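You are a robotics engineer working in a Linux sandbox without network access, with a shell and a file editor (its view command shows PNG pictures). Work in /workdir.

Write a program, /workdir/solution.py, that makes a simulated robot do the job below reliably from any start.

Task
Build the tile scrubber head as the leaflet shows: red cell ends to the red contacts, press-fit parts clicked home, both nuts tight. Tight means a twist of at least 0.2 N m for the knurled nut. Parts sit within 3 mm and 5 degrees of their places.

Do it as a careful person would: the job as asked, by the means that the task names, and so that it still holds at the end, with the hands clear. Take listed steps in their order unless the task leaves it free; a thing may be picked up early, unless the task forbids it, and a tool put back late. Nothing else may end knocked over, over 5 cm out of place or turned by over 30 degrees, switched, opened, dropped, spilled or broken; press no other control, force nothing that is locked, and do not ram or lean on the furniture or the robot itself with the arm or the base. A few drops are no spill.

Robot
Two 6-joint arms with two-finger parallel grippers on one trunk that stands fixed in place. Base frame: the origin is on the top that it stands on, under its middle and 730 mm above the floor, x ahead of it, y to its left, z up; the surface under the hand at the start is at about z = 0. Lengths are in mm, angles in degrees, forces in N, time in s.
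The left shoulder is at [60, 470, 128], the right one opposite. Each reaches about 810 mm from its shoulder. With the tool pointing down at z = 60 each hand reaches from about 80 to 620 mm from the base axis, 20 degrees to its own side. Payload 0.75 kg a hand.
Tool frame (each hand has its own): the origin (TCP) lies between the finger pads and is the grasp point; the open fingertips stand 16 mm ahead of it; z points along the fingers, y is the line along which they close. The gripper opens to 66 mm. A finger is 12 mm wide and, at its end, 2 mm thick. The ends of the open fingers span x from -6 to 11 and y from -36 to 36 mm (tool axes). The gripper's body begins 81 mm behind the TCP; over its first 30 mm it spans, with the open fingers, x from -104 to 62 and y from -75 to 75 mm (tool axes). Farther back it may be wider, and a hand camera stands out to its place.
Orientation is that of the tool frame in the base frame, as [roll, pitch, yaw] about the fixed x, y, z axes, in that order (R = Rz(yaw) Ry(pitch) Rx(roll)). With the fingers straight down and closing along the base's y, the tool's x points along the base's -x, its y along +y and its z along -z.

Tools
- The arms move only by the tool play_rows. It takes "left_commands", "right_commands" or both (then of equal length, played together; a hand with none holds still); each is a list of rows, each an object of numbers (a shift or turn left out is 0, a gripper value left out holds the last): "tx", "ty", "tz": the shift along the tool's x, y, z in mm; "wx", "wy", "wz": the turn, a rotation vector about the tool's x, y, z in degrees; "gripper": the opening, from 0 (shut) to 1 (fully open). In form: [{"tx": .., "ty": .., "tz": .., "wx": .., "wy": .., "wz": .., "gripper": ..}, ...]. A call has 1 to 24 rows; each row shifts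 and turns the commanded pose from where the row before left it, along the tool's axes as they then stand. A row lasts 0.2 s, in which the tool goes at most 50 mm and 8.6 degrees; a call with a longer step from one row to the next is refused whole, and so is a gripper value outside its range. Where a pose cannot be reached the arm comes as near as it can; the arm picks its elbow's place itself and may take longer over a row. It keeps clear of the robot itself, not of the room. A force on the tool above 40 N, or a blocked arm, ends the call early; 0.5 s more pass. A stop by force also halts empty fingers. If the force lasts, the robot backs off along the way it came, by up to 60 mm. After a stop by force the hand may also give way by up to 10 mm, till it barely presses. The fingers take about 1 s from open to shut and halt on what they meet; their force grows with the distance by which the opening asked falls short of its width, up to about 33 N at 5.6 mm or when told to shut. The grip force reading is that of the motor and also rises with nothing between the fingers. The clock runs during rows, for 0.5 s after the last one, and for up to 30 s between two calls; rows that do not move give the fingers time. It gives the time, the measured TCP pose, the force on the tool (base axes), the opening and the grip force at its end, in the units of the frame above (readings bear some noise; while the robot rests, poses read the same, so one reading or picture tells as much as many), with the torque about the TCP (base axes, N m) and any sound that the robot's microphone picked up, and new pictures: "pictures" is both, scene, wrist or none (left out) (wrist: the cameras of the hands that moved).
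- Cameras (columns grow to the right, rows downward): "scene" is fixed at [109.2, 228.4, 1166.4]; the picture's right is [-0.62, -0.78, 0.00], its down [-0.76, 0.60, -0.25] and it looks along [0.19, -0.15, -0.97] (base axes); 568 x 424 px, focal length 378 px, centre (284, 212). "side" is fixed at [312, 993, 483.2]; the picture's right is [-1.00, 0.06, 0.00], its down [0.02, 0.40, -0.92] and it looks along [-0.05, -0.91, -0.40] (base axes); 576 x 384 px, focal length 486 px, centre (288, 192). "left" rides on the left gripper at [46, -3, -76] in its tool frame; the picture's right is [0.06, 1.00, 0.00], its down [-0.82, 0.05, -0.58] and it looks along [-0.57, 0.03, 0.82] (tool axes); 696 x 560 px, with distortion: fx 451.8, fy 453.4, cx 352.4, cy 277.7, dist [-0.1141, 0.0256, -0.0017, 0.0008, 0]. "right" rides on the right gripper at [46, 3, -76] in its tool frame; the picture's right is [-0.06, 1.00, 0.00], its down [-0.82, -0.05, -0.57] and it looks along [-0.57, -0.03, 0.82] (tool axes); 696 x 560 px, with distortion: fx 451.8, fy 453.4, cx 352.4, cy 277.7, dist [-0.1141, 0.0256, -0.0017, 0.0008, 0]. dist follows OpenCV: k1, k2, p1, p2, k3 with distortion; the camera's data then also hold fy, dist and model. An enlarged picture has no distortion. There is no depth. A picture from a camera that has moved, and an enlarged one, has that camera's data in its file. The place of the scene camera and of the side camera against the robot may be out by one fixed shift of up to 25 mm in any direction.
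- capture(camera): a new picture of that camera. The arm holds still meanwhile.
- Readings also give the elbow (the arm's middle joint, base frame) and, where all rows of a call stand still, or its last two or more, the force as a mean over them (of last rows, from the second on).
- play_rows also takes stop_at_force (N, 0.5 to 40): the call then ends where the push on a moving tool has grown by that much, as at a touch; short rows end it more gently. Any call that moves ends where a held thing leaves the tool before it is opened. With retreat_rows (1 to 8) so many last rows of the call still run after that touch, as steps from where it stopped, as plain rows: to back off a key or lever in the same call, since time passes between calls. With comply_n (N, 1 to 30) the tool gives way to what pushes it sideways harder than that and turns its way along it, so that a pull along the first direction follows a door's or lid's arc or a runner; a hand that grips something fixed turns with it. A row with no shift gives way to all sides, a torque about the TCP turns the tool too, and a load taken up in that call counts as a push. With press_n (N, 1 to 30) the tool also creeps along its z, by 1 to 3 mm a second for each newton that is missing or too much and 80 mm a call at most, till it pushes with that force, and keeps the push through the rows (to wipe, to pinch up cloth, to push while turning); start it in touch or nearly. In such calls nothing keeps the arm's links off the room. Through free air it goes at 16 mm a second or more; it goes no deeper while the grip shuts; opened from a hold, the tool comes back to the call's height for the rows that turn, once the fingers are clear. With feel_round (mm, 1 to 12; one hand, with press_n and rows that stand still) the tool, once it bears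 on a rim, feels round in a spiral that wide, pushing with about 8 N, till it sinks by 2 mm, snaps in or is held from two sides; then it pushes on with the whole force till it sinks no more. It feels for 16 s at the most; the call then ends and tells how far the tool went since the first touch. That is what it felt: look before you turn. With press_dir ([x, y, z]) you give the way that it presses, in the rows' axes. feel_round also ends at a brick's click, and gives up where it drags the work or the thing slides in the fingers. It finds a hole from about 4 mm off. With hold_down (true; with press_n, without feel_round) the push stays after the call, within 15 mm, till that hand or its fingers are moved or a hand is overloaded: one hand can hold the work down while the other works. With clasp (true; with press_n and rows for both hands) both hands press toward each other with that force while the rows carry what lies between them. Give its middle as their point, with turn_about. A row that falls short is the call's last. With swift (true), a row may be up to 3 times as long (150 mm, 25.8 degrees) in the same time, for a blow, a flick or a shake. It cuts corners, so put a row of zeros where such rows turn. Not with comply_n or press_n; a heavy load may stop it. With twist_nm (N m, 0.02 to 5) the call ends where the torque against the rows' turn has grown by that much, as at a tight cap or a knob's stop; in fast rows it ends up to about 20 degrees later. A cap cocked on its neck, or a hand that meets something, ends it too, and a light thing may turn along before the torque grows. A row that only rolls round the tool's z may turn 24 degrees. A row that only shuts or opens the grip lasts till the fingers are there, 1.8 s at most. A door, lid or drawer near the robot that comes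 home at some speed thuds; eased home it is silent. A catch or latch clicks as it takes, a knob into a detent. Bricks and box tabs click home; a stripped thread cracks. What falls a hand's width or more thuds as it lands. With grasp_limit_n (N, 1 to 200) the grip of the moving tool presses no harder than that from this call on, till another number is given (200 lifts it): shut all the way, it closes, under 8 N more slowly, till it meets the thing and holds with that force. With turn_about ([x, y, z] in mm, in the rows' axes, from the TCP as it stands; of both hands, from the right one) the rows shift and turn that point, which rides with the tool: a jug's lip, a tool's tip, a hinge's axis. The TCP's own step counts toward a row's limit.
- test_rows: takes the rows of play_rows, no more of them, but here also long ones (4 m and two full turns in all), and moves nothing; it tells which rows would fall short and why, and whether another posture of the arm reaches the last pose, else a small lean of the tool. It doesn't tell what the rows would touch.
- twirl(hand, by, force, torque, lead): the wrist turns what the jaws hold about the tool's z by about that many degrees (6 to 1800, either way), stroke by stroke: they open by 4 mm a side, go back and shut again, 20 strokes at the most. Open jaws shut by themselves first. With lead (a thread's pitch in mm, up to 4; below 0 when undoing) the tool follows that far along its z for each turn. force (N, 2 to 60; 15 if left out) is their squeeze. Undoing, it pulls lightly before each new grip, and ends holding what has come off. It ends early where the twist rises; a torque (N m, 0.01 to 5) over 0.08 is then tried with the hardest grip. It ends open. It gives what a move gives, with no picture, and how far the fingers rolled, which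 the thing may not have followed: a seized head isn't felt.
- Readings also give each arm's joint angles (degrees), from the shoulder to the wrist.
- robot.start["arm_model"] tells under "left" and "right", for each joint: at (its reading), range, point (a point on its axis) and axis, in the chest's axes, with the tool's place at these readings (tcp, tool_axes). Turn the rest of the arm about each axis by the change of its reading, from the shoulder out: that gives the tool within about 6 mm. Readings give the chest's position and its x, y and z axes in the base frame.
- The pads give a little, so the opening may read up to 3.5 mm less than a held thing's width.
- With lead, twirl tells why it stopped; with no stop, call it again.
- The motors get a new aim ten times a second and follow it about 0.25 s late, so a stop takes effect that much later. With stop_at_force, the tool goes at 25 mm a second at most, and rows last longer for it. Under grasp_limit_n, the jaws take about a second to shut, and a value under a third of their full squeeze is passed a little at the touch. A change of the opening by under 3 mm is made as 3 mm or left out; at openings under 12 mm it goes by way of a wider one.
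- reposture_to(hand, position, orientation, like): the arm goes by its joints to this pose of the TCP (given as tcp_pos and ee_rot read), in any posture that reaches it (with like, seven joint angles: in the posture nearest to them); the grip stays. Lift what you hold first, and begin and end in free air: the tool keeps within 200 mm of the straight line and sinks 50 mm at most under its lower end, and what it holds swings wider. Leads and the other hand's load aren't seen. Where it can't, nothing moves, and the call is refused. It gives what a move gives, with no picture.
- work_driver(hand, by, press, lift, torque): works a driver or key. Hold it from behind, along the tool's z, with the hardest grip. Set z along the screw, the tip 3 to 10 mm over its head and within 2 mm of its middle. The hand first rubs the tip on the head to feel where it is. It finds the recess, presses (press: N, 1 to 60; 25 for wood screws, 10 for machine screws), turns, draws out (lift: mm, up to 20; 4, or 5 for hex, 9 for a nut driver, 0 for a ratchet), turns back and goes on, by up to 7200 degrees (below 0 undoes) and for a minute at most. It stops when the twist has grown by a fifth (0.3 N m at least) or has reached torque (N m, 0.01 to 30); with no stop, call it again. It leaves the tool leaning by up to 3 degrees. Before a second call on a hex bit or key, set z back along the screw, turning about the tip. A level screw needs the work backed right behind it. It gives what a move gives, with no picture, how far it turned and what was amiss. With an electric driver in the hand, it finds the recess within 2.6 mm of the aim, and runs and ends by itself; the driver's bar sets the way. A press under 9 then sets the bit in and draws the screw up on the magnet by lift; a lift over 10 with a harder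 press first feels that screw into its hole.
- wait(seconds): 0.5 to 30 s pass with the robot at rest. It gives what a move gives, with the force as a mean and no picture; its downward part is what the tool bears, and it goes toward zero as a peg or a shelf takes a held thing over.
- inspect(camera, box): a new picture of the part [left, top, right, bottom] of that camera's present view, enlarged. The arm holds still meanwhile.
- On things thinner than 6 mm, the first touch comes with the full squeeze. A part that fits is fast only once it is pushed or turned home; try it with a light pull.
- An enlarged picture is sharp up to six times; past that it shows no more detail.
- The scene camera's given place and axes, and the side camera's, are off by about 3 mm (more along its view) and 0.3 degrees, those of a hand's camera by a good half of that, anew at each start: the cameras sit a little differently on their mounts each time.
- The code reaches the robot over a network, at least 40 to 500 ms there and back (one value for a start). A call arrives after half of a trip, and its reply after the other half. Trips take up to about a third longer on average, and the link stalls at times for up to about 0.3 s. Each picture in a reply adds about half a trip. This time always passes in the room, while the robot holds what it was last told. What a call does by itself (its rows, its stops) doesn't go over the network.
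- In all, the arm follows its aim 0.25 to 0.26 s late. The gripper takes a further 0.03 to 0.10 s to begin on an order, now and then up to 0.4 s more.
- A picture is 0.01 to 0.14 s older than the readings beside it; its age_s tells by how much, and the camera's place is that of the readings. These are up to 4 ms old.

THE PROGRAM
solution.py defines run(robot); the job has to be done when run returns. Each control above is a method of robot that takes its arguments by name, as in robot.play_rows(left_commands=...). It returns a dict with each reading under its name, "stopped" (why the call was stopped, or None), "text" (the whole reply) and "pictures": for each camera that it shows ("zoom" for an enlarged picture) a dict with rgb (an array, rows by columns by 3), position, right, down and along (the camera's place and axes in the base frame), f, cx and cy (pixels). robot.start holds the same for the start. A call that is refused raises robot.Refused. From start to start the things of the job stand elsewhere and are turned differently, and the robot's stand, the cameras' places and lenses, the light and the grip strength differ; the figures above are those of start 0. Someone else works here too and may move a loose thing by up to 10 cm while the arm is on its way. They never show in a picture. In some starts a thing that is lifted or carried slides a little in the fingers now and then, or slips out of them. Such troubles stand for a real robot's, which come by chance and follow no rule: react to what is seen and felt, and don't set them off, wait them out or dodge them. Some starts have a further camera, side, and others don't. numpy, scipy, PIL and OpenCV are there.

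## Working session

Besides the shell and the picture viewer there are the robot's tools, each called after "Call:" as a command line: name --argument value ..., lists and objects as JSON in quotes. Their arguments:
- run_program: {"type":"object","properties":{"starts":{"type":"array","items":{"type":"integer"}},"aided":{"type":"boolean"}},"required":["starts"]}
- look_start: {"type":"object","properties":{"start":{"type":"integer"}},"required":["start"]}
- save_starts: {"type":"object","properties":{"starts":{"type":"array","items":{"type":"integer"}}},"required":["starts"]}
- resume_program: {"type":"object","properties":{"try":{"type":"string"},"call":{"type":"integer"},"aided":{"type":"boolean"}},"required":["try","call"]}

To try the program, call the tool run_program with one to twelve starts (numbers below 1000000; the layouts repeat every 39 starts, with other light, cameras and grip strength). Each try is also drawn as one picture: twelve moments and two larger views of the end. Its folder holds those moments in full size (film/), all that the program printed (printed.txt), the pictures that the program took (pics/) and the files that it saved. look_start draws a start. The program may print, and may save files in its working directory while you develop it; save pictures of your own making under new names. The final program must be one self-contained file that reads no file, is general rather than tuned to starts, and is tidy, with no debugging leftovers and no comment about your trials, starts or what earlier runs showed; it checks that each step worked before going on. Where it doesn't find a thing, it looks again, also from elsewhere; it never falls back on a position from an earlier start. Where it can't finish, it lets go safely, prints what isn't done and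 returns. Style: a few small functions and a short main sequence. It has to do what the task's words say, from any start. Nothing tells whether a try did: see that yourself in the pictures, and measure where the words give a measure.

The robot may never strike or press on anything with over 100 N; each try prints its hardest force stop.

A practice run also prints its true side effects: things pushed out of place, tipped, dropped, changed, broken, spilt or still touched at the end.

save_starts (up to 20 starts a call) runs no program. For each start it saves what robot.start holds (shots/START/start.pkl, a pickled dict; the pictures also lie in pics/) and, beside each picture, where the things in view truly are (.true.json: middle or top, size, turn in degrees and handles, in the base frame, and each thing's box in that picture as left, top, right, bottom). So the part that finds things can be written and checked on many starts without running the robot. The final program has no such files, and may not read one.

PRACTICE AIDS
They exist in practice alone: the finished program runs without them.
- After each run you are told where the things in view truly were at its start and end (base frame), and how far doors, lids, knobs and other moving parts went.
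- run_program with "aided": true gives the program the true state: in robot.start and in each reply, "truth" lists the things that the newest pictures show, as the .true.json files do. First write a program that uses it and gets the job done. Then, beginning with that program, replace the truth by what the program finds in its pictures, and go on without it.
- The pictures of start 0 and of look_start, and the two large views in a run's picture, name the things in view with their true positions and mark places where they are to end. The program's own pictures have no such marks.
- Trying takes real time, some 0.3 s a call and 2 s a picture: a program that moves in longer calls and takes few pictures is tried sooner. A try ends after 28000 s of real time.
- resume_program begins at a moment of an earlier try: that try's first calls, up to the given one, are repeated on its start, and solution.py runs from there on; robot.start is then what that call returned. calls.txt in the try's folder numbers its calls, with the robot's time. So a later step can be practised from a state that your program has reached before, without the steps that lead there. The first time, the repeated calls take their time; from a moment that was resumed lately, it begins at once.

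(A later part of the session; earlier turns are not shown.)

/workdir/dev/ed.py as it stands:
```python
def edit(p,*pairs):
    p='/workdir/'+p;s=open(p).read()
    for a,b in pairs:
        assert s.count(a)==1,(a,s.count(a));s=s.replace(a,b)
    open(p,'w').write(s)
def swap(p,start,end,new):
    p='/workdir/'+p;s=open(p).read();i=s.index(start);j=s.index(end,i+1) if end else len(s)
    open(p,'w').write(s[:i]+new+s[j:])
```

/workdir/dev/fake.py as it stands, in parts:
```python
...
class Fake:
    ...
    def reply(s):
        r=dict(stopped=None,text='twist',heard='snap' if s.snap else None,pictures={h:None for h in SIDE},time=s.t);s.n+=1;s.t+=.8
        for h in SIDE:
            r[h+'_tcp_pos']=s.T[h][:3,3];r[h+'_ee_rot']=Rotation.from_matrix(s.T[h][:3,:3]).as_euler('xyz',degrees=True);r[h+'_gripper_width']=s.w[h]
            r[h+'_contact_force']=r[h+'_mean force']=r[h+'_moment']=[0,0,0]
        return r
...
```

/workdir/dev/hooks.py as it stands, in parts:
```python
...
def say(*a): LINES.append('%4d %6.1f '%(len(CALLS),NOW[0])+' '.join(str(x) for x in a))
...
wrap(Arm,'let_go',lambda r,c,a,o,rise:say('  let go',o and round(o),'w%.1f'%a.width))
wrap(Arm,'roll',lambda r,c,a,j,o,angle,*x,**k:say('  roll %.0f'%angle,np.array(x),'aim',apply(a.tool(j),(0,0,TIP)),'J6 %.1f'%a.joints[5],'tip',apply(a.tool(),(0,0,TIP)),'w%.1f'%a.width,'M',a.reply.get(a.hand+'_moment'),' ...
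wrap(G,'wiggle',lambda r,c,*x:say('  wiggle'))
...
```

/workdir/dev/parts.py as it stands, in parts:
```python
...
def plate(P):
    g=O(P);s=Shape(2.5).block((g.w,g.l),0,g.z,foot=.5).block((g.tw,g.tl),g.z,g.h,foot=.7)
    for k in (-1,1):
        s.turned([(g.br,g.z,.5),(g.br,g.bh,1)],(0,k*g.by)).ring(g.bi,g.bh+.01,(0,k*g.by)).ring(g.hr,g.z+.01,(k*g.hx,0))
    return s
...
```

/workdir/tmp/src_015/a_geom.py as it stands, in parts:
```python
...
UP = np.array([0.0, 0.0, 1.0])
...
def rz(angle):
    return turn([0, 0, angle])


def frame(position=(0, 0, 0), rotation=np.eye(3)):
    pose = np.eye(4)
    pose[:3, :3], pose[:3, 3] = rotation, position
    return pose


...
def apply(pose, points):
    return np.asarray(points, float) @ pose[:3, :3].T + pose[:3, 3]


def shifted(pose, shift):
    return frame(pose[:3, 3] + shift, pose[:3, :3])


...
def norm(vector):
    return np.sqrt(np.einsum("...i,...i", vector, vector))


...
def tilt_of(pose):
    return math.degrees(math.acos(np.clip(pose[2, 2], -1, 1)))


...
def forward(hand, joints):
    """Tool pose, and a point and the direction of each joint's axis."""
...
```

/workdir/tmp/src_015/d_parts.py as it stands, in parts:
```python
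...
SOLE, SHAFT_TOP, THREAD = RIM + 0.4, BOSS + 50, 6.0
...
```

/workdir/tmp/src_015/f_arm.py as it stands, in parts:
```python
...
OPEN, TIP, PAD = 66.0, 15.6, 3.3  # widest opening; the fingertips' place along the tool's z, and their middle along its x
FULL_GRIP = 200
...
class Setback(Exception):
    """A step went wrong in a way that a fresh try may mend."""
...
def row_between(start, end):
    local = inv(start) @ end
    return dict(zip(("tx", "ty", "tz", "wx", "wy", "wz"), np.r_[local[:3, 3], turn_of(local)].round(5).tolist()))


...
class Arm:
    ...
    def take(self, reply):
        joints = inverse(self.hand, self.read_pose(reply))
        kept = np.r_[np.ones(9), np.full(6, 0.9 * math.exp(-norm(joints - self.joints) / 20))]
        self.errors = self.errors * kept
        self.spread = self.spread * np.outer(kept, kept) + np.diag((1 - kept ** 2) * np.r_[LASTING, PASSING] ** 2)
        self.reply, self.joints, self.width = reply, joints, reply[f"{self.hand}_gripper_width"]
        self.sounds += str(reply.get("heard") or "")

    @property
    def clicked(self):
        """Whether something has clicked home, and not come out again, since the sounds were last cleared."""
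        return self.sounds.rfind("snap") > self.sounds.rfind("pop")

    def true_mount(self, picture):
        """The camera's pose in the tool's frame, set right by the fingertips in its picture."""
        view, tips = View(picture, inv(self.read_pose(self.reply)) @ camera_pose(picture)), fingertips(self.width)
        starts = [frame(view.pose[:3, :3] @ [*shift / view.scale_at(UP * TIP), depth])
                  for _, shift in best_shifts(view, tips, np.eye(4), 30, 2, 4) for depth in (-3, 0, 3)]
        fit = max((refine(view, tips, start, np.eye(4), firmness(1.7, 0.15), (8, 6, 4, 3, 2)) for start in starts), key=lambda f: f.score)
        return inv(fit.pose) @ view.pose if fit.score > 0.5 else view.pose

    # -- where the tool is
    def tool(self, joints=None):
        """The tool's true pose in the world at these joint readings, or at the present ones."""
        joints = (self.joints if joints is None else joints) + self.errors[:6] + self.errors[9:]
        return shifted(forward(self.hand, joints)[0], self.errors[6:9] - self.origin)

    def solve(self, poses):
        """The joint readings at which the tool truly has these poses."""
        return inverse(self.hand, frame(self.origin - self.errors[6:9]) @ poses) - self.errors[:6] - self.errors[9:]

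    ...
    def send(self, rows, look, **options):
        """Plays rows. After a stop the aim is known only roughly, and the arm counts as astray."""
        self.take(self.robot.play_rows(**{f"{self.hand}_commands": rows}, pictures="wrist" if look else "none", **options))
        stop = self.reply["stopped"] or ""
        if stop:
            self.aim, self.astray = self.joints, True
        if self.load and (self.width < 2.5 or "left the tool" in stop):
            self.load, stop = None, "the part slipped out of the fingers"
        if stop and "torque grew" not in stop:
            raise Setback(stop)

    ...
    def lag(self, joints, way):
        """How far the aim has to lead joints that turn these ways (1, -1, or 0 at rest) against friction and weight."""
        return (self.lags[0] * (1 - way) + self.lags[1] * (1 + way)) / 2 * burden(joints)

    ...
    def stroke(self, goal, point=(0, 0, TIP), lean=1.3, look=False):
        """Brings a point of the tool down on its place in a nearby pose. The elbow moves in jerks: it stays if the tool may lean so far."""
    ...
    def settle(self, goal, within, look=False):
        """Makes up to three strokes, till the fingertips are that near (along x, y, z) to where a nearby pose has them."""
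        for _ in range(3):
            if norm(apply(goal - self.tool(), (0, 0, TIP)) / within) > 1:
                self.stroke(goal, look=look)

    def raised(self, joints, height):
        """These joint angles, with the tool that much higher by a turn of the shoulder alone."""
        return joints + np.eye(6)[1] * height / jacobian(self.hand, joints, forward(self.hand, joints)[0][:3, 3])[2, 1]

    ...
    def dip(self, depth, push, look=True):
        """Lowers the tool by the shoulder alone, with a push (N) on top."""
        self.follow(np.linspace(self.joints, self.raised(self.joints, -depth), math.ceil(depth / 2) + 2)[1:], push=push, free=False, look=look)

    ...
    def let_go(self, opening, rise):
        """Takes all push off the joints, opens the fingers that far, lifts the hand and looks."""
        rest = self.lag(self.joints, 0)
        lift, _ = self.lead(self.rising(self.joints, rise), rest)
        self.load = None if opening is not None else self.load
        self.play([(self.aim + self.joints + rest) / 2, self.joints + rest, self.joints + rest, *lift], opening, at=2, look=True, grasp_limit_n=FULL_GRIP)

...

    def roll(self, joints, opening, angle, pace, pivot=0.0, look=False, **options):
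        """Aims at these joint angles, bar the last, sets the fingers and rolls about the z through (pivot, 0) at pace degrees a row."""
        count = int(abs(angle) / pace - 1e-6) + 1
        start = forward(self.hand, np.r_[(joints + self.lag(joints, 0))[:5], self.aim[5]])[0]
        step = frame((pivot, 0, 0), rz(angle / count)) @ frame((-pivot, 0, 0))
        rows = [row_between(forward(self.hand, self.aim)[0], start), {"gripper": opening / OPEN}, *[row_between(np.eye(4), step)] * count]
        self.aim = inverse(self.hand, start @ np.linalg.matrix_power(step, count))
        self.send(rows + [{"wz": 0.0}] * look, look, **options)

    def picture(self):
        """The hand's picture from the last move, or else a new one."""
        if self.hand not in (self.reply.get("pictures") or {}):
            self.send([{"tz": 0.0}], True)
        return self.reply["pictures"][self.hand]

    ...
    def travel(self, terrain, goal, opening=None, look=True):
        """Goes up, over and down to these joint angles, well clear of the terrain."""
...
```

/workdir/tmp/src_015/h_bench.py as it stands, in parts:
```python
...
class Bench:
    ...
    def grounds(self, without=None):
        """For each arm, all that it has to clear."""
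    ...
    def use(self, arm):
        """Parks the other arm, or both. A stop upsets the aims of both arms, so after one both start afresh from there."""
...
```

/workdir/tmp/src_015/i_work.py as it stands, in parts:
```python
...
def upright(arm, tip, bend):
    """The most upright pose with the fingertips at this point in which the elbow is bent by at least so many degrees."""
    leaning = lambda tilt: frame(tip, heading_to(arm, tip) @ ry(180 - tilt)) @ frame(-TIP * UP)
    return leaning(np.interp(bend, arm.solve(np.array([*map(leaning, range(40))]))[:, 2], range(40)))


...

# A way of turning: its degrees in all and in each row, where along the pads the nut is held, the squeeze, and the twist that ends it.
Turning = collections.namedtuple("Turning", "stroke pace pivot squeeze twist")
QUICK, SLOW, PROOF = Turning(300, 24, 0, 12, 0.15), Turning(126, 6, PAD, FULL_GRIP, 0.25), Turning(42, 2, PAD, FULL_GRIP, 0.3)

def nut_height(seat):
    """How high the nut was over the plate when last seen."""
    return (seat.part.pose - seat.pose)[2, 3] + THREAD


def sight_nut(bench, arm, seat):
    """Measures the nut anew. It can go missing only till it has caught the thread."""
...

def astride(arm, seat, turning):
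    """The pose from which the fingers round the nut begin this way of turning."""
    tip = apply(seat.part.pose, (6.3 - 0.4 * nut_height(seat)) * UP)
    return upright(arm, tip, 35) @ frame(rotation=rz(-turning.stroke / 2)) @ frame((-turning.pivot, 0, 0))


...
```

```bash
cd /workdir && cat src/e_find.py
```

```text
# ---------------------------------------------------------------- heights, and finding parts

class Terrain:
    """The height of everything over the table, on a grid of millimetres."""
    CORNER, CELLS = np.array([-520, -700]), np.array([880, 1400])

    def __init__(self, pieces, under=None):
        self.heights = np.full(self.CELLS, TABLE, np.float32) if under is None else under.heights.copy()
        for shape, pose in pieces:
            planes, starts = shape.planes
            for solid, faces in zip(shape.solids, np.split(planes, starts[1:])):
                normals = faces[:, :3] @ pose[:3, :3].T
                self.raise_to(apply(pose, solid), normals, faces[:, 3] - normals @ pose[:3, 3])

    def raise_to(self, corners, normals, offsets):
        low, high = self.cells(corners.min(axis=0)), self.cells(corners.max(axis=0)) + 1
        x, y = np.ogrid[low[0]:high[0], low[1]:high[1]]
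        top, bottom = np.full(high - low, np.inf), np.full(high - low, -np.inf)
        for (a, b, c), offset in zip(normals, offsets):
            z = -(a * (x + self.CORNER[0]) + b * (y + self.CORNER[1]) + offset) / (c if abs(c) > 1e-4 else 1e-4)
            top, bottom = (np.minimum(top, z), bottom) if c > -1e-4 else (top, np.maximum(bottom, z))
        patch = self.heights[low[0]:high[0], low[1]:high[1]]
        np.maximum(patch, top, out=patch, where=top >= bottom, casting="unsafe")

    def cells(self, points):
        return np.clip(points[..., :2] - self.CORNER + 0.5, 0, self.CELLS - 1).astype(np.int32)

    def grown(self, margin):
        wider = Terrain([], self)
        wider.heights = cv2.dilate(self.heights, cv2.getStructuringElement(cv2.MORPH_ELLIPSE, (2 * margin + 1,) * 2))
        return wider

    def clearance(self, points):
        """The least height over the terrain in each set of points."""
        cells = self.cells(points)
        return (points[..., 2] - self.heights[cells[..., 0], cells[..., 1]]).min(axis=-1)

    def levels(self, point, radius):
        """The heights that are common round a point, the commonest first."""
        cells = self.cells(point + np.vstack([circle(radius * share, 0, (0, 0), 12) for share in (0.3, 0.7, 1.0)]))
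        return [level for level, count in collections.Counter(self.heights[tuple(cells.T)].round()).most_common(3) if count > 1]


def grounded(view, kind, poses, terrain=None, level=0.0):
    """The poses, slid along the line of sight till the part touches the terrain, or else the level."""
    poses = poses.copy()
    corners = kind.corners @ poses[:, :3, :3].swapaxes(1, 2)
    sight = poses[:, :3, 3] + poses[:, :3, :3] @ kind.middle - view.pose[:3, 3]
    for _ in range(2):
        points = corners + poses[:, None, :3, 3]
        height = np.clip(terrain.clearance(points) if terrain else points[..., 2].min(axis=1) - level, -40, 40)
        poses[:, :3, 3] -= sight * (height / np.minimum(sight[:, 2], -0.3 * norm(sight)))[:, None]
    return poses


def support(kind, pose, terrain):
    """The height of the terrain under a part's core."""
    middle = apply(pose, kind.middle)
    return -float(terrain.clearance((middle + 0.7 * (apply(pose, kind.skin) - middle)) * (1, 1, 0)))


def matched(kind, pose, like):
    """The same placing of a part, spun about its axis till it is most like another pose."""
    local = pose[:3, :3].T @ like[:3, :3]
    spin = math.degrees(math.atan2(local[1, 0] - local[0, 1], local[0, 0] + local[1, 1]))
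    return pose @ frame(rotation=rz(180 * round(spin / 180) if kind.boxy else spin))


def posed(kind, middle, rotations):
    poses = np.tile(np.eye(4), (len(rotations), 1, 1))
    poses[:, :3, :3], poses[:, :3, 3] = rotations, middle - rotations @ kind.middle
    return poses


def cover(view, kind, like, poses, reach):
    """Shifts each pose by up to reach (mm) to where its outline best covers the part's colours; gives covers and poses."""
    middle = apply(poses[0], kind.middle)
    scale, inner = view.scale_at(middle), 24
    outer = inner + math.ceil(16 * reach / kind.radius)
    half = round(outer / 16 * kind.radius * scale)
    zoom, centre = outer / half, view.pixels(middle).round()
    crop = cv2.warpAffine(like, np.c_[np.eye(2), half - centre], (2 * half, 2 * half), flags=cv2.INTER_NEAREST)
    patch = cv2.resize(crop, (2 * outer, 2 * outer), interpolation=cv2.INTER_AREA)
    outlines = [(view.pixels(solid @ poses[:, :3, :3].swapaxes(1, 2) + poses[:, None, :3, 3]) - centre + 0.5) * zoom + inner - 0.5
                for solid in kind.rough.solids]
    covers, poses = np.zeros(len(poses)), poses.copy()
    for index, pose in enumerate(poses):
        template = np.zeros((2 * inner, 2 * inner), np.float32)
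        for outline in outlines:
            fill(template, outline[index], 1)
        _, best, _, place = cv2.minMaxLoc(cv2.matchTemplate(patch, template, cv2.TM_CCORR))
        covers[index] = best / (math.pi * 16 ** 2)
        pose[:3, 3] += view.pose[:3, :2] @ (np.array(place) + inner - outer) / zoom / scale
    return covers, poses


def polish(view, kind, pose, stiffness):
    """The fit of a part's full shape, teeth and all, from a pose that is nearly right."""
    if kind is CELL:
        pose = max(pose, kind.flipped(pose), key=lambda way: view.colour_at(apply(way, RED_END), "red"))
    reaches = np.maximum(view.scale_at(pose[:3, 3]) * np.array([1.2, 0.8, 0.6, 0.5, 0.4]), 2)
    starts = [pose @ frame(rotation=rz(90 * k / kind.teeth)) for k in range(4)] if kind.teeth else [pose]
    best = max((refine(view, kind.shape, start, start, stiffness, reaches[:2]) for start in starts), key=lambda fit: fit.evidence)
    return refine(view, kind.shape, best.pose, best.pose, stiffness, reaches[2:])


def rated(view, kind, like, fits):
    """The fits, the best first; their merit joins what the edges and the colours tell."""
    covers, _ = cover(view, kind, like, np.array([fit.pose for fit in fits]), 1.0)
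    for fit, share in zip(fits, covers):
        fit.merit = fit.evidence / (2 * math.pi * kind.radius) + share + fit.score
    return sorted(fits, key=lambda fit: -fit.merit)


def track(view, kind, like, poses, reach, stiffness, tries=3):
    """The best fit of a part within reach (mm) of one of these poses, led by its edges."""
    scale = view.scale_at(apply(poses[0], kind.middle))
    stride, count = 2 + (scale > 2) + (reach * scale > 45), math.ceil(tries / len(poses))
    places = [(score, shifted(pose, view.pose[:3, :2] @ shift / scale))
              for pose in poses for score, shift in best_shifts(view, kind.rough, pose, int(reach * scale), stride, count)]
    starts = [poses[0], *(pose for _, pose in sorted(places, key=lambda place: -place[0])[:tries])]
    reaches, unlike = np.maximum(min(kind.radius, 30) * scale * np.array([0.16, 0.11, 0.08]), 2.5), []
    for fit in rated(view, kind, like, [refine(view, kind.rough, pose, pose, stiffness, reaches) for pose in starts]):
        if all(norm(gap(other, matched(kind, fit.pose, other)) / (2, 2, 4, 8, 8, 8)) > 1 for other in unlike):
            unlike.append(fit.pose)
    return rated(view, kind, like, [polish(view, kind, pose, stiffness) for pose in unlike[:5]])[0]


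def search(view, kind, like, poses, reach, stiffness, tries):
    """The best fit of a part within reach (mm) of one of these poses, led first by its colours."""
    covers, poses = cover(view, kind, like, poses, reach)
    return track(view, kind, like, poses[np.argsort(-covers)[:8 * tries]], 2 + 0.12 * kind.radius, stiffness, tries)


def seeds(view, kind, like, scale):
    """Pixels where the part's colours gather in a sharp spot of its size, the clearest first."""
    step = max(1, int(kind.radius * scale / 6))
    own, sharp = (cv2.resize(layer, None, fx=1 / step, fy=1 / step, interpolation=cv2.INTER_AREA) for layer in (like.clip(0), view.sharp))
    sigma = 0.45 * kind.radius * scale / step
    spots = cv2.GaussianBlur(own, (0, 0), sigma) - cv2.GaussianBlur(own, (0, 0), 2.2 * sigma)
    y, x = np.nonzero((spots == cv2.dilate(spots, np.ones((5, 5)))) & (spots > 0.08))
    clearness = spots * np.minimum(cv2.GaussianBlur(sharp, (0, 0), 1.5 * sigma) * kind.radius * scale, 3)
    return (np.c_[x, y][np.argsort(-clearness[y, x])] + 0.5) * step - 0.5


def recognise(view, kind, like, point, terrain, method=search):
    """The best fit of a loose part at a point: in one of its rests, unless it clearly leans."""
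    def fit_of(rotations, tilt, tries, handicap, **ground):
        poses = grounded(view, kind, posed(kind, point, rotations), **ground)
        fit = method(view, kind, like, poses, 0.5 * kind.radius, firmness((6, 6, 3), (tilt, tilt, 10)), tries)
        lowest = apply(fit.pose, kind.corners)
        astray = lowest[:, 2].min() - ground["level"] if "level" in ground else terrain.clearance(lowest)
        fit.merit -= handicap + 0.05 * max(0, abs(astray) - 4 - 0.01 * view.pose[2, 3])
        fit.merit -= 0.35 * ("level" in ground and abs(support(kind, fit.pose, terrain) - ground["level"]) > 2)
        return fit

    levels = terrain.levels(point, kind.radius + 6)
    fits = [fit_of(kind.headings(rest, min(15, 600 / kind.radius)), 0.4, 4, 0.07 * (index > 0), level=level)
            for index, rest in enumerate(kind.rests) for level in levels]
    if kind.radius < 100:
        fits.append(fit_of(kind.attitudes, 10, 14, 0.12 if len(levels) > 1 else 0.35, terrain=terrain))
    return max(fits, key=lambda fit: fit.merit)


def locate(view, kind, terrain, wanted, around, ignored, most=3):
    """Fits of a loose part at those spots of its colours, outside the ignored pixels, for which wanted(point) holds; the best first."""
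    like, fits = np.where(ignored, np.float32(-1), view.likeness(kind.colours)), []
    spots = seeds(view, kind, like, view.scale_at(around))
    for point in filter(wanted, view.on_plane(spots, around[2]) if len(spots) else []):
        explained = any(fit.merit > 0.9 and norm(apply(fit.pose, kind.middle) - point) < 1.1 * kind.radius for fit in fits)
        if len(fits) < most and not explained:
            fits.append(recognise(view, kind, like, point, terrain))
    return sorted(fits, key=lambda fit: -fit.merit)


def resting(kind, pose, terrain):
    """The pose as it is if the part lies flat in one of its rests, or None if it leans."""
    up, middle = pose[2, :3], apply(pose, kind.middle)
    for rest in kind.rests:
        across = rest[2, :2] * np.sign(rest[2, :2] @ up[:2]) if kind.boxy else unit(up[:2]) * norm(rest[2, :2])
        own = np.r_[across, rest[2, 2]]
        if own @ up > math.cos(math.radians(1.5 + 60 / kind.radius)):
            flat = posed(kind, middle, (turn(np.degrees(np.cross(pose[:3, :3] @ own, UP))) @ pose[:3, :3])[None])[0]
            drop = support(kind, flat, terrain) - apply(flat, kind.corners)[:, 2].min()
            return shifted(flat, drop * UP) if abs(drop) < 7 else None
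```

```bash
cd /workdir
cat dev/fake.py | cut -c1-220; cat dev/ed.py; cat tmp/t2.py | head -30; cat tmp/seg.sh
```

```text
exec(open('/workdir/dev/lib.py').read());exec(open('/workdir/src/z_main.py').read())
class Fake:
    def __init__(s,start):
        s.start=start;s.T={h:rpose(start,h) for h in SIDE};s.w={h:66. for h in SIDE};s.t=0;s.n=0;s.catch=10;s.snap=0;s.worst=99;s.turned=0
    def reply(s):
        r=dict(stopped=None,text='twist',heard='snap' if s.snap else None,pictures={h:None for h in SIDE},time=s.t);s.n+=1;s.t+=.8
        for h in SIDE:
            r[h+'_tcp_pos']=s.T[h][:3,3];r[h+'_ee_rot']=Rotation.from_matrix(s.T[h][:3,:3]).as_euler('xyz',degrees=True);r[h+'_gripper_width']=s.w[h]
            r[h+'_contact_force']=r[h+'_mean force']=r[h+'_moment']=[0,0,0]
        return r
    def play_rows(s,**k):
        for h in SIDE:
            assert len(k.get(h+'_commands',[]))<=24
            for r in k.get(h+'_commands',[]):
                t=np.array([r.get(a,0) for a in ('tx','ty','tz')]);w=np.array([r.get(a,0) for a in ('wx','wy','wz')])
                assert norm(t)<=50 and norm(w)<=(8.6 if norm(t) or norm(w[:2]) else 24)
                s.T[h]=s.T[h]@frame(t,turn(w));s.t+=.2
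                if 'twist_nm' in k:
                    s.turned+=w[2]
                    if s.turned>2500: return dict(s.reply(),stopped='the torque grew')
                if 'gripper' in r: s.w[h]=66*r['gripper'] or s.catch
                q=inverse(h,s.T[h]);e=forward(h,q)
                if norm(gap(e[0],s.T[h]))>.01 or (q<LOWEST-8).any() or (q>HIGHEST+6).any(): print('   RANGE',h,q)
                if e[1][2][1]-B.origin[1]<-560 if B.origin is not None else 0: print('   ELBOW',e[1][2])
        return s.reply()
    def reposture_to(s,hand,position,orientation,like): s.T[hand]=frame(position,Rotation.from_euler('xyz',orientation,degrees=True).as_matrix());return s.reply()
    def twirl(s,**k): return s.reply()
LAGS=LAGS*0;SPRING=SPRING*1e3
KINDS={k.name:k for g in KIN for k in g}
def survey(b):
    b.use(None)
    d=pickle.load(open(f'/workdir/tmp/survey{S}.pkl','rb'));b.origin=d[-1];b.leaflet=LEAFLET,d.pop(0)
    for a in b.arms: a.origin=b.origin
    if not b.seats: b.loose=[Part(KINDS[n],p) for n,p in d[:-1]];b.seats=leaflet_steps([-1,-1])
class V:
    screens=[]
    def commonest_tone(s,p): return 0
Bench.survey=survey;Bench.hand_view=lambda b,a:(a.picture(),V())[1];Bench.register=lambda b,a,v,w=None:True
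Bench.sight=lambda b,a,p,thorough:(a.picture(),True)[1];Bench.spot_parts=lambda *a:None;Bench.find=lambda *a:None;Bench.watch=lambda *a:None
def check_hold(arm,view,doubt,screens=()): return Fit(arm.tool()@arm.hold,1)
def check_way_round(arm,view): pass
def seen_at(b,a,seat,heights):
    a.picture();return Part(seat.kind,shifted(seat.pose,-min(THREAD,b.robot.turned/360)*UP*(seat.kind is NUT)))
_ins=insert
def insert(b,*a): b.robot.turned=0;return _ins(b,*a)
_ph=Arm.press
def press(a):
    a.dip(1,9,look=False);a.sounds+='snap'
    if not a.load: print('   tamp',a.hand,'tilt %.0f'%(180-tilt_of(a.tool())),a.joints.round(),apply(a.tool(),(8.5,0,TIP)))
Arm.press=press
_ap=approach
def approach(b,p,r):
    a,t,w=_ap(b,p,r);b.robot.catch=w-1
    h=inv(p.pose)@t
    print('  pick %s tilt %.0f at %s: %s w%.0f tooltilt %.0f inhand %.0f q'%(p.kind.name,tilt_of(p.pose),p.middle.round(),a.hand,w,180-tilt_of(t),180-tilt_of(h)),a.solve(t).round(),'cost %.1f'%r.pick(p.pose)[0]);return a
_pl=Route.place
def place(r,a):
    p,f=_pl(r,a);t=p@inv(a.hold);print('     ->','seat' if f else 'stage tilt %.0f'%tilt_of(p),'tooltilt %.0f'%(180-tilt_of(t)),a.solve(t).round(),'t=%.0f cpu %.0f'%(a.robot.t,time.process_time()-T0));return p,f
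Route.place=place
for S in map(int,sys.argv[1:]):
    print('START',S);T0=time.process_time()
    L=pickle.load(open(f'/workdir/runs/010_start{S}/log.pkl','rb'));R=Fake(L['start']);B=Bench(R)
    B.survey()
    for a in B.arms: B.calibrate(a)
    for seat in B.seats:
        try:
            fit_part(B,seat)
            if S in (0,1):
                p=seat.pose[:3,3]+seat.depth*UP;a=B.overlook(p,190);print('   outlook %s %.0f tilt %.0f'%(seat.kind.name,norm(apply(a.tool()@a.mount,190*UP)-p),180-tilt_of(a.tool()@a.mount)))
            if seat.kind is NUT: print('   nut',B.busy.hand,'tilt %.0f'%(180-tilt_of(astride(B.busy,seat,SLOW))),'t=%.0f'%R.t)
        except (Setback,ValueError) as e:
            print('  SETBACK',seat.kind.name,e)
            for a in B.arms: a.load=None
    for p in OUTLOOKS:
        a=B.overlook(p,280);d=norm(apply(a.tool()@a.mount,280*UP)-p)
        if d>5: print('  outlook off',p,d)
    print(' end t=%.0f calls %d cpu %.0f'%(R.t,R.n,time.process_time()-T0))
def edit(p,*pairs):
    p='/workdir/'+p;s=open(p).read()
    for a,b in pairs:
        assert s.count(a)==1,(a,s.count(a));s=s.replace(a,b)
    open(p,'w').write(s)
def swap(p,start,end,new):
    p='/workdir/'+p;s=open(p).read();i=s.index(start);j=s.index(end,i+1) if end else len(s)
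    open(p,'w').write(s[:i]+new+s[j:])
__name__='x'
exec(open('/workdir/dev/ev.py').read())
for name in ['015:%d'%s for s in (8,10,14,16,17,18)]+['014:11','014:12','014:19']:
    R=Run(name);out={'Q':[],'S':[],'P':[],'B':[]}
    for i,(n,kw,rep) in enumerate(R.calls):
        if n!='play_rows': continue
        h='left' if 'left_commands' in kw else 'right';rows=kw[h+'_commands']
        T=rpose(rep,h);m=-np.array(rep[h+'_moment'])@T[:3,2]
        if 'twist_nm' in kw:
            k='Q' if kw.get('grasp_limit_n') ==12 else 'P' if kw['twist_nm']==.3 else 'S' if 1 else ''
        elif len(rows)>4 and rows[-2].get('wz',0)<-15 and abs(rows[-2].get('wx',0))<.01: k='B'
        else: continue
        st=rep['stopped'] or ''
        out[k].append('%.0f%s'%(100*m,'T' if 'torque' in st else 'X' if st else ''))
    print(name);
    for k in 'SP': print('  ',k,' '.join(out[k])[:230])
    for k in 'QB': v=np.array([float(x) for x in out[k] if x[-1] not in 'TX']);print('  ',k,len(v),len(v) and '%.1f +- %.1f max %.0f'%(v.mean(),v.std(),np.abs(v).max()),end='')
    print()
print([k for k in rep if 'left' in k])
#!/bin/sh
# seg.sh RUN START c0 c1
awk -v a=$3 -v b=$4 '$1>=a && $1<=b' /workdir/runs/$1_start$2/trace.txt | grep -v -E "register True|  off" | sed -E 's/ +/ /g; s/\[ /[/g; s/ \]/]/g' | cut -c1-${5:-150}
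```

```bash
cd /workdir && cat src/d_parts.py
```

```text
# ---------------------------------------------------------------- the parts, in the housing's frame
# The world's origin is the middle of the housing's underside, on the board's top.

TABLE, DECK = -17.0, 27.2
RIM, BOSS = DECK + 31.45, DECK + 15.1
SOLE, SHAFT_TOP, THREAD = RIM + 0.4, BOSS + 50, 6.0
IDLER_PINS, DRIVE_PINS, STUDS = [(0, 18), (0, -18)], [(0, 60), (0, -60)], [(-56, 0), (56, 0)]
CRADLES, WELL, FUSE_SOCKET, MODULE_SOCKET = [(-43, 55), (-43, -55)], (26.9, 18), (44, 78.05), (44, -55)


def box(*spans):
    return list(itertools.product(*spans))


def housing_shape():
    shape, inside = Shape(2.5), rectangle((137.8, 231.9))
    shape.outline(inside, RIM).outline(inside, DECK).ring(14.1, DECK, WELL)
    shape.solid(box((-69, 69), (-116, 116), (0, DECK))).solid(np.vstack([circle(13, x, (29.5, 0), 12)[:, ::-1] for x in (73, 107.5)]))
    for k in (-1, 1):
        shape.line([k * 72.8, -110, RIM], [k * 72.8, 110, RIM]).line([-64, k * 119.8, RIM], [64, k * 119.8, RIM])
        shape.solid(box((k * 68.9, k * 72.8), (-119.8, 119.8), (0, RIM)))
        shape.solid(box((-72.8, 72.8), (k * 115.95, k * 119.8), (0, RIM)))
    for at in IDLER_PINS + DRIVE_PINS:
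        shape.turned([(6.26, DECK, 1), (6.26, BOSS, 1), (2.88, BOSS, 1), (2.88, BOSS + 11.8, 0), (1.84, BOSS + 13, 1)], at)
    for at in STUDS:
        shape.turned([(6.95, DECK, 1), (6.95, RIM + 0.4, 1), (3.1, RIM + 0.4, 1), (3.1, RIM + 16.1, 0), (2, RIM + 17.3, 1)], at)
    for x, y in CRADLES:
        shape.block((10.55, 50.9), DECK, DECK + 2.4, (x, y), foot=0)
        for k in (-1, 1):
            shape.block((15.6, 3.75), DECK, DECK + 16.6, (x, y + k * 35.2))
            for across in (-10.9, 10.9):
                shape.block((2.7, 5.5), DECK, DECK + 12.95, (x + across, y + k * 24))
    for at, outer, inner in ((FUSE_SOCKET, (17.75, 23.7), (10.4, 16.75)), (MODULE_SOCKET, (25.7, 37.7), (18.45, 30.8))):
        shape.block(outer, DECK, DECK + 9.25, at).outline(rectangle(inner, at), DECK + 9.25)
    return shape


def plug_shape(body, foot):
    sole = rectangle(np.subtract(foot, 3.6))
    shape = Shape(1.0).block(body, 10, 26).block(foot, 1.8, 9.99).outline(sole, 0, 0.5)
    return shape.solid(np.vstack([np.c_[sole, np.zeros(4)], np.c_[rectangle(foot), np.full(4, 1.8)]]))


def gear_shapes(teeth, root, tip, z0, z1, hub, bore=0.0, mouth=0.0):
    """The shape with its teeth, a rough one with a smooth rim, and one with only the edges that stay as it spins."""
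    middle = (root + tip) / 2
    rough = Shape(1.5).turned([(middle, z0, 1), (middle, z1, 1)])
    shapes = Shape(1.0).gear(teeth, root, tip, z0, z1), rough, Shape(1.5).solid(rough.solids[0])
    for shape in shapes:
        shape.turned(hub)
        if bore:
            shape.ring(bore, max(z1, hub[-1][1]) + 0.01).ring(mouth, -0.01)
    return shapes


def ring_shape():
    shape = Shape(2.5).ring(54.4, 0).ring(54.4, 8.5, weight=0.5).ring(20.55, 8.51).ring(20.55, 0)
    shape.ring(31.9, 29, weight=0.4).ring(53.9, 29, weight=0.4)
    return shape.hoop(20.55, 54.4, 0, 8.5).hoop(32.2, 53.6, 8.5, 28.8)


def plate_shape():
    shape = Shape(2.5).block((146, 240), 0, 4, foot=0.3).block((26.4, 5.9), 4, 23, foot=0.7)
    for at in DRIVE_PINS:
        shape.turned([(11.9, 4, 0.5), (11.9, 6.6, 1)], at).ring(7.15, 6.61, at)
    for at in STUDS:
        shape.ring(4.1, 4.01, at)
    return shape


def attitudes(most_tilt, step, spins):
    """Rotations that cover all directions of an axis up to a tilt, with these spins about the axis."""
    found = []
    for tilt in np.arange(0, most_tilt + 1, step):
        count = max(1, round(360 / step * math.sin(math.radians(tilt))))
        found += [rz(360 * k / count) @ ry(tilt) @ rz(spin) for k in range(count) for spin in spins]
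    return np.array(found)


# A stretch, from low to high along the z of its pose in the part, that fingers can hold from both sides of its y.
Handle = collections.namedtuple("Handle", "width low high cost pose", defaults=(0, np.eye(4)))
CROSSWISE, ENDWISE = frame(rotation=rz(90)), frame(13 * UP, rx(90) @ ry(90))


class Kind:
    """A sort of part. Its rests are the (tilt, spin) in which it can lie on a flat top, the likeliest first."""

    def __init__(self, name, shapes, colours, handles, rests, teeth=0, boxy=False):
        self.name, self.colours, self.handles, self.teeth, self.boxy = name, colours, handles, teeth, boxy
        self.shape, self.rough, self.core = shapes if teeth else [shapes] * 3
        points = np.vstack([self.shape.edges[:, :3], *self.shape.solids])
        self.corners = points[ConvexHull(points, qhull_options="C-0.05").vertices]
        self.middle = np.array([0, 0, points[:, 2].max() / 2])
        self.radius = norm(points - self.middle).max()
        self.skin = np.vstack([self.corners, self.rough.edges[::2, :3]])
        self.spins = np.array([frame(rotation=rz(spin)) for spin in range(0, 360, 180 if boxy else 15)])
        self.rests = [ry(tilt) @ rz(spin) for tilt, spin in rests]
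        self.attitudes = attitudes(135 if rests[0] == LIES else 180 if len(rests) > 1 else 45, 22.5 if boxy else 15, np.arange(8) * 22.5 if boxy else [0])

    def headings(self, rest, step):
        """All the ways, step degrees apart, in which the part can point while it lies in this rest."""
        span = 360 if abs(rest[2, 2]) < 0.99 else 180 if self.boxy else 1
        return np.array([rz(yaw) @ rest for yaw in np.arange(0, span, step)])

    def flipped(self, pose, width=0.0):
        """The pose, turned end for end about the handle that is nearest to this width."""
        handle = min(self.handles, key=lambda handle: abs(handle.width - width))
        return pose @ handle.pose @ frame((handle.low + handle.high) * UP, rx(180)) @ inv(handle.pose)


STANDS, LIES, HEADS = (0, 0), (90, 0), (180, 0)
HOUSING = housing_shape()
FUSE = Kind("fuse", plug_shape((19.8, 13.8), (15.8, 9.5)), dict(yellow=1),
            [Handle(14, 10, 26), Handle(20, 10, 26, 0.8, CROSSWISE), Handle(26, -6, 6, 2, ENDWISE)], [STANDS, (90, 90), LIES, HEADS], boxy=True)
MODULE = Kind("control module", plug_shape((33.8, 21.8), (29.7, 17.6)), dict(green=1),
              [Handle(22, 10, 26), Handle(34, 10, 26, 0.8, CROSSWISE), Handle(26, -6, 6, 2, ENDWISE)], [STANDS, (90, 90), LIES, HEADS], boxy=True)
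MOTOR = Kind("motor", Shape(1.0).turned([(11.9, 0, 0.5), (14, 2, 0.5), (14, 31.1, 1), (13.7, 31.1, 0), (13.7, 32.9, 0.5),
                                         (13.4, 33.9, 0.5), (2, 33.9, 0.5), (2, 45, 1)]),
             dict(dark=1, grey=1, white=1, table=0, board=-0.7, teal=-0.5), [Handle(28, 2, 32)], [STANDS, LIES])
CELL = Kind("cell", Shape(1.0).turned([(8.15, 0, 0.5), (9, 1, 0.5), (9, 52.9, 1), (9, 64.4, 0.5), (8.15, 65.4, 0.5)]),
            dict(blue=1, red=1), [Handle(18, 26.2, 39.2)], [LIES])
RED_END = np.array(box((-3, 0, 3), (-3, 0, 3), (56, 59, 62)))
IDLER = Kind("idler gear", gear_shapes(24, 17.1, 19.3, 0, 7.2, [(8.05, 7.2, 0.5), (8.05, 14.9, 1)], 3.28, 4.24), dict(white=1, grey=0.6, dark=0.3),
             [Handle(16, 7.2, 14.9), Handle(35, 0, 7.2, 0.8)], [STANDS, LIES, HEADS], teeth=24)
PINION = Kind("pinion", gear_shapes(12, 8.15, 9.95, 0, 8.3, [(6.45, 8.3, 0.5), (6.45, 16.1, 1)], 2.3, 3), dict(yellow=1),
              [Handle(16.6, 0, 8.3), Handle(12.9, 8.3, 16.1, 2)], [STANDS, LIES, HEADS], teeth=12)
DRIVE = Kind("drive gear", gear_shapes(32, 23.25, 25.33, 0, 7, [(6.17, 7, 0.5), (6.17, 48.1, 0.7), (4.3, 50.1, 0.7)]), dict(orange=1),
             [Handle(12.3, 7, 48)], [STANDS, (114, 0)], teeth=32)
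PLATE = Kind("sole plate", plate_shape(), dict(grey=1), [Handle(6, 4, 23)], [STANDS], boxy=True)
BUSHES = Shape().turned([(14, 0, 0), (14, 7, 0)], DRIVE_PINS[0]).turned([(14, 0, 0), (14, 7, 0)], DRIVE_PINS[1])
BUSHES.solid(box((-15, 15), (-5, 5), (0, 24)))
NUT = Kind("knurled nut", gear_shapes(20, 12.7, 13.45, 4.1, 14.1, [(7.6, 0, 1), (7.6, 4.1, 0.5)], 3.3, 4.4), dict(yellow=1),
           [Handle(25.8, 4.1, 14)], [STANDS, LIES, HEADS], teeth=20)
DISC = Kind("driving disc", Shape(2.5).turned([(54.3, 0, 0.5), (54.3, 5, 1), (19.6, 5, 0.7), (19.6, 16, 1)]).ring(6.75, 16.01),
            dict(dark=1), [Handle(39.5, 5, 16)], [STANDS])
RING = Kind("brush ring", ring_shape(), dict(white=1, yellow=1, grey=1, dark=0), [Handle(22, 8.5, 29, 0, frame((0, y, 0))) for y in (-42.9, 42.9)], [STANDS])
LOCK = Kind("brush lock", Shape(1.5).turned([(26, 0, 1), (26, 1.8, 1), (10.5, 1.8, 0.5), (10.5, 14.2, 0.5), (9.25, 16, 0.5)]),
            dict(red=1), [Handle(21, 1.8, 14.2)], [STANDS, HEADS])


class Seat:
    """A part's pose in the assembly, its way in from the mouth, the play there, how high it may seem after a light push, and if it clicks."""

    def __init__(self, kind, pose, depth, play=1.2, slack=3, clicks=False):
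        self.kind, self.pose, self.depth, self.play, self.slack, self.clicks = kind, pose, depth, play, slack, clicks
        self.part, self.tried, self.clicked = None, False, False


def seats_of(kind, places, z, mouth, rotation=np.eye(3), **fit):
    return [Seat(kind, frame((*place, z), rotation), mouth - z, **fit) for place in places]


def leaflet_steps(red_sides):
    """All seats in the leaflet's order; red_sides tells for each cell holder on which side (y) its red contact is."""
    cells = [Seat(CELL, frame((x, y - 32.7 * end, DECK + 11.6), rx(-90 * end)), 14.2, slack=8.5, clicks=True)
             for (x, y), end in zip(CRADLES, red_sides)]
    return [*seats_of(FUSE, [FUSE_SOCKET], DECK, DECK + 9.25, rz(90), slack=8.5, clicks=True),
            *seats_of(MODULE, [MODULE_SOCKET], DECK, DECK + 9.25, rz(90), slack=8.5, clicks=True),
            *seats_of(MOTOR, [WELL], DECK - 20, DECK, slack=3.5, clicks=True),
            *cells,
            *seats_of(IDLER, IDLER_PINS, BOSS, BOSS + 13),
            *seats_of(PINION, [WELL], BOSS, DECK + 25, play=0.8, slack=5, clicks=True),
            *seats_of(DRIVE, DRIVE_PINS, BOSS, BOSS + 13),
            *seats_of(PLATE, [(0, 0)], SOLE, SHAFT_TOP, play=1.8, slack=6),
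            *seats_of(NUT, STUDS, SOLE + 4 + THREAD, RIM + 17.3),
            *seats_of(DISC, DRIVE_PINS, SOLE + 6.6, SHAFT_TOP),
            *seats_of(RING, DRIVE_PINS, SOLE + 11.6, SOLE + 22.6, play=0.9, slack=5.5),
            *seats_of(LOCK, DRIVE_PINS, SOLE + 22.6, SHAFT_TOP, slack=8, clicks=True)]
```

```bash
cd /workdir && cat > tmp/e1.py <<'E'
exec(open('/workdir/dev/ed.py').read())
swap('src/i_work.py','# A way of turning','def nut_height','''TURN, PITCH = 300, 1.0  # degrees of one stroke; millimetres for each full turn


''')
swap('src/i_work.py','def astride',None,'''def astride(arm, seat):
    """The pose from which the fingers round the nut begin a stroke."""
    tip = apply(seat.part.pose, (5.3 - 0.4 * nut_height(seat)) * UP)
    return upright(arm, tip, 35) @ frame(rotation=rz(-TURN / 2)) @ frame((-1.5, 0, 0))


def wring(arm):
    """Turns the nut in short steps with the full grip, till it resists; gives the angle and the greatest twist (N m)."""
    arm.roll(0, 0, grasp_limit_n=FULL_GRIP)
    twists, turned = [0.0], 0
    while arm.width > 22 and turned < TURN - 10 and max(twists) < 0.38 and np.sum(np.greater(twists, 0.2)) < 5:
        step = 20 if twists[-1] < 0.15 else 7
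        arm.roll(step)
        twists, turned = [*twists, arm.twist], turned + step
    return turned, max(twists)


def tighten(bench, arm, seat):
    """Runs the nut down in quick, light strokes, and then wrings it till it resists a fresh grip at once."""
    to_go = min(nut_height(seat), THREAD)
    for _ in range(20):
        start = astride(arm, seat)
        arm.settle(start, (2.8, 2.8, 8))
        height = apply(arm.tool() - start, TIP * UP)[2]
        if abs(height) > 2:
            arm.dip(height, 0, look=False)
        if to_go > 1.7:
            arm.roll(TURN, 0, grasp_limit_n=12)
        turned, twist = (TURN, 0) if to_go > 1.7 else wring(arm)
        if arm.width < 22:
            raise Setback("the fingers slipped off the nut")
        if twist > 0.3 and turned < 65:
            return
        arm.roll(-turned, 35, look=True)
        sight_nut(bench, arm, seat)
        to_go = min(to_go - PITCH * turned / 360, nut_height(seat))
    raise Setback("the nut does not get tight")


def screw_down(bench, seat):
    """Screws the nut tight and looks whether it is down on the plate."""
    arm = max(bench.arms, key=lambda arm: tilt_of(astride(arm, seat)) + 2 * (arm is bench.busy))
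    bench.use(arm)
    arm.travel(bench.grounds()[arm].roomy, arm.raised(arm.solve(astride(arm, seat)), 15), 35)
    sight_nut(bench, arm, seat)
    tighten(bench, arm, seat)
    arm.let_go(35, 25)
    sight_nut(bench, arm, seat)
    if nut_height(seat) > 1.5:
        raise Setback("the nut is stuck above the plate")
    seat.part.pose = shifted(seat.pose, -THREAD * UP)
''')
swap('src/f_arm.py','    def roll(','    def picture','''    def roll(self, angle, opening=None, look=False, **options):
        """Takes the push off all joints but the last, sets the fingers and rolls the tool about its z."""
        count, rest = math.ceil(abs(angle) / 24), np.r_[(self.joints + self.lag(self.joints, 0))[:5], self.aim[5]]
        rows = [row_between(forward(self.hand, self.aim)[0], forward(self.hand, rest)[0])]
        rows += [] if opening is None else [{"gripper": opening / OPEN}]
        self.aim = rest + np.eye(6)[5] * self.side * angle
        self.send(rows + [{"wz": angle / count} for _ in range(count)] + [{"wz": 0.0}] * look, look, **options)

''')
edit('src/f_arm.py',('''math.ceil(depth / 2) + 2)[1:]''','''math.ceil(abs(depth) / 2) + 2)[1:]'''),
 ('''        if stop and "torque grew" not in stop:''','''        if stop:'''),
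 ('''    def true_mount(''','''    @property
    def twist(self):
        """The torque (N m) with which the tool is turning a thing about its z."""
        return -self.tool()[:3, 2] @ self.reply[f"{self.hand}_moment"]

    def true_mount('''))
edit('dev/hooks.py',("lambda r,c,a,j,o,angle,*x,**k:say('  roll %.0f'%angle,np.array(x),'aim',apply(a.tool(j),(0,0,TIP)),'J6 %.1f'%a.joints[5],'tip',apply(a.tool(),(0,0,TIP)),'w%.1f'%a.width,'M',a.reply.get(a.hand+'_moment'),","lambda r,c,a,angle,*x,**k:say('  roll %.0f'%angle,'J6 %.1f'%a.joints[5],'tip',apply(a.tool(),(0,0,TIP)),'w%.1f'%a.width,'M %.2f'%a.twist,"))
edit('dev/fake.py',("""r[h+'_contact_force']=r[h+'_mean force']=r[h+'_moment']=[0,0,0]""","""r[h+'_contact_force']=r[h+'_mean force']=[0,0,0];r[h+'_moment']=[0,0,.45*(s.turned>2160)]"""),
("""                if 'twist_nm' in k:
                    s.turned+=w[2]
                    if s.turned>2500: return dict(s.reply(),stopped='the torque grew')
""","""                if s.w[h]<30 and not norm(t): s.turned+=w[2]
"""),("astride(B.busy,seat,SLOW)","astride(B.busy,seat)"))
E
python3 tmp/e1.py && python3 dev/fake.py 0 2>&1 | grep -E "nut|SETBACK|end|Error|RANGE" | head -20 | cut -c1-200
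```

```text
  pick knurled nut tilt 0 at [-157. -173.    7.]: right w26 tooltilt 0 inhand 0 q [ 60.  10. 116.  -0.  54. -45.] cost 0.3
   outlook knurled nut 0 tilt 30
   nut right tilt 0 t=553
  pick knurled nut tilt 0 at [ -2. 434.   7.]: left w26 tooltilt 15 inhand 15 q [  -2.   12.  115.   13.   63. -135.] cost 2.6
   outlook knurled nut 0 tilt 40
   nut left tilt 10 t=673
 end t=906 calls 358 cpu 21
```

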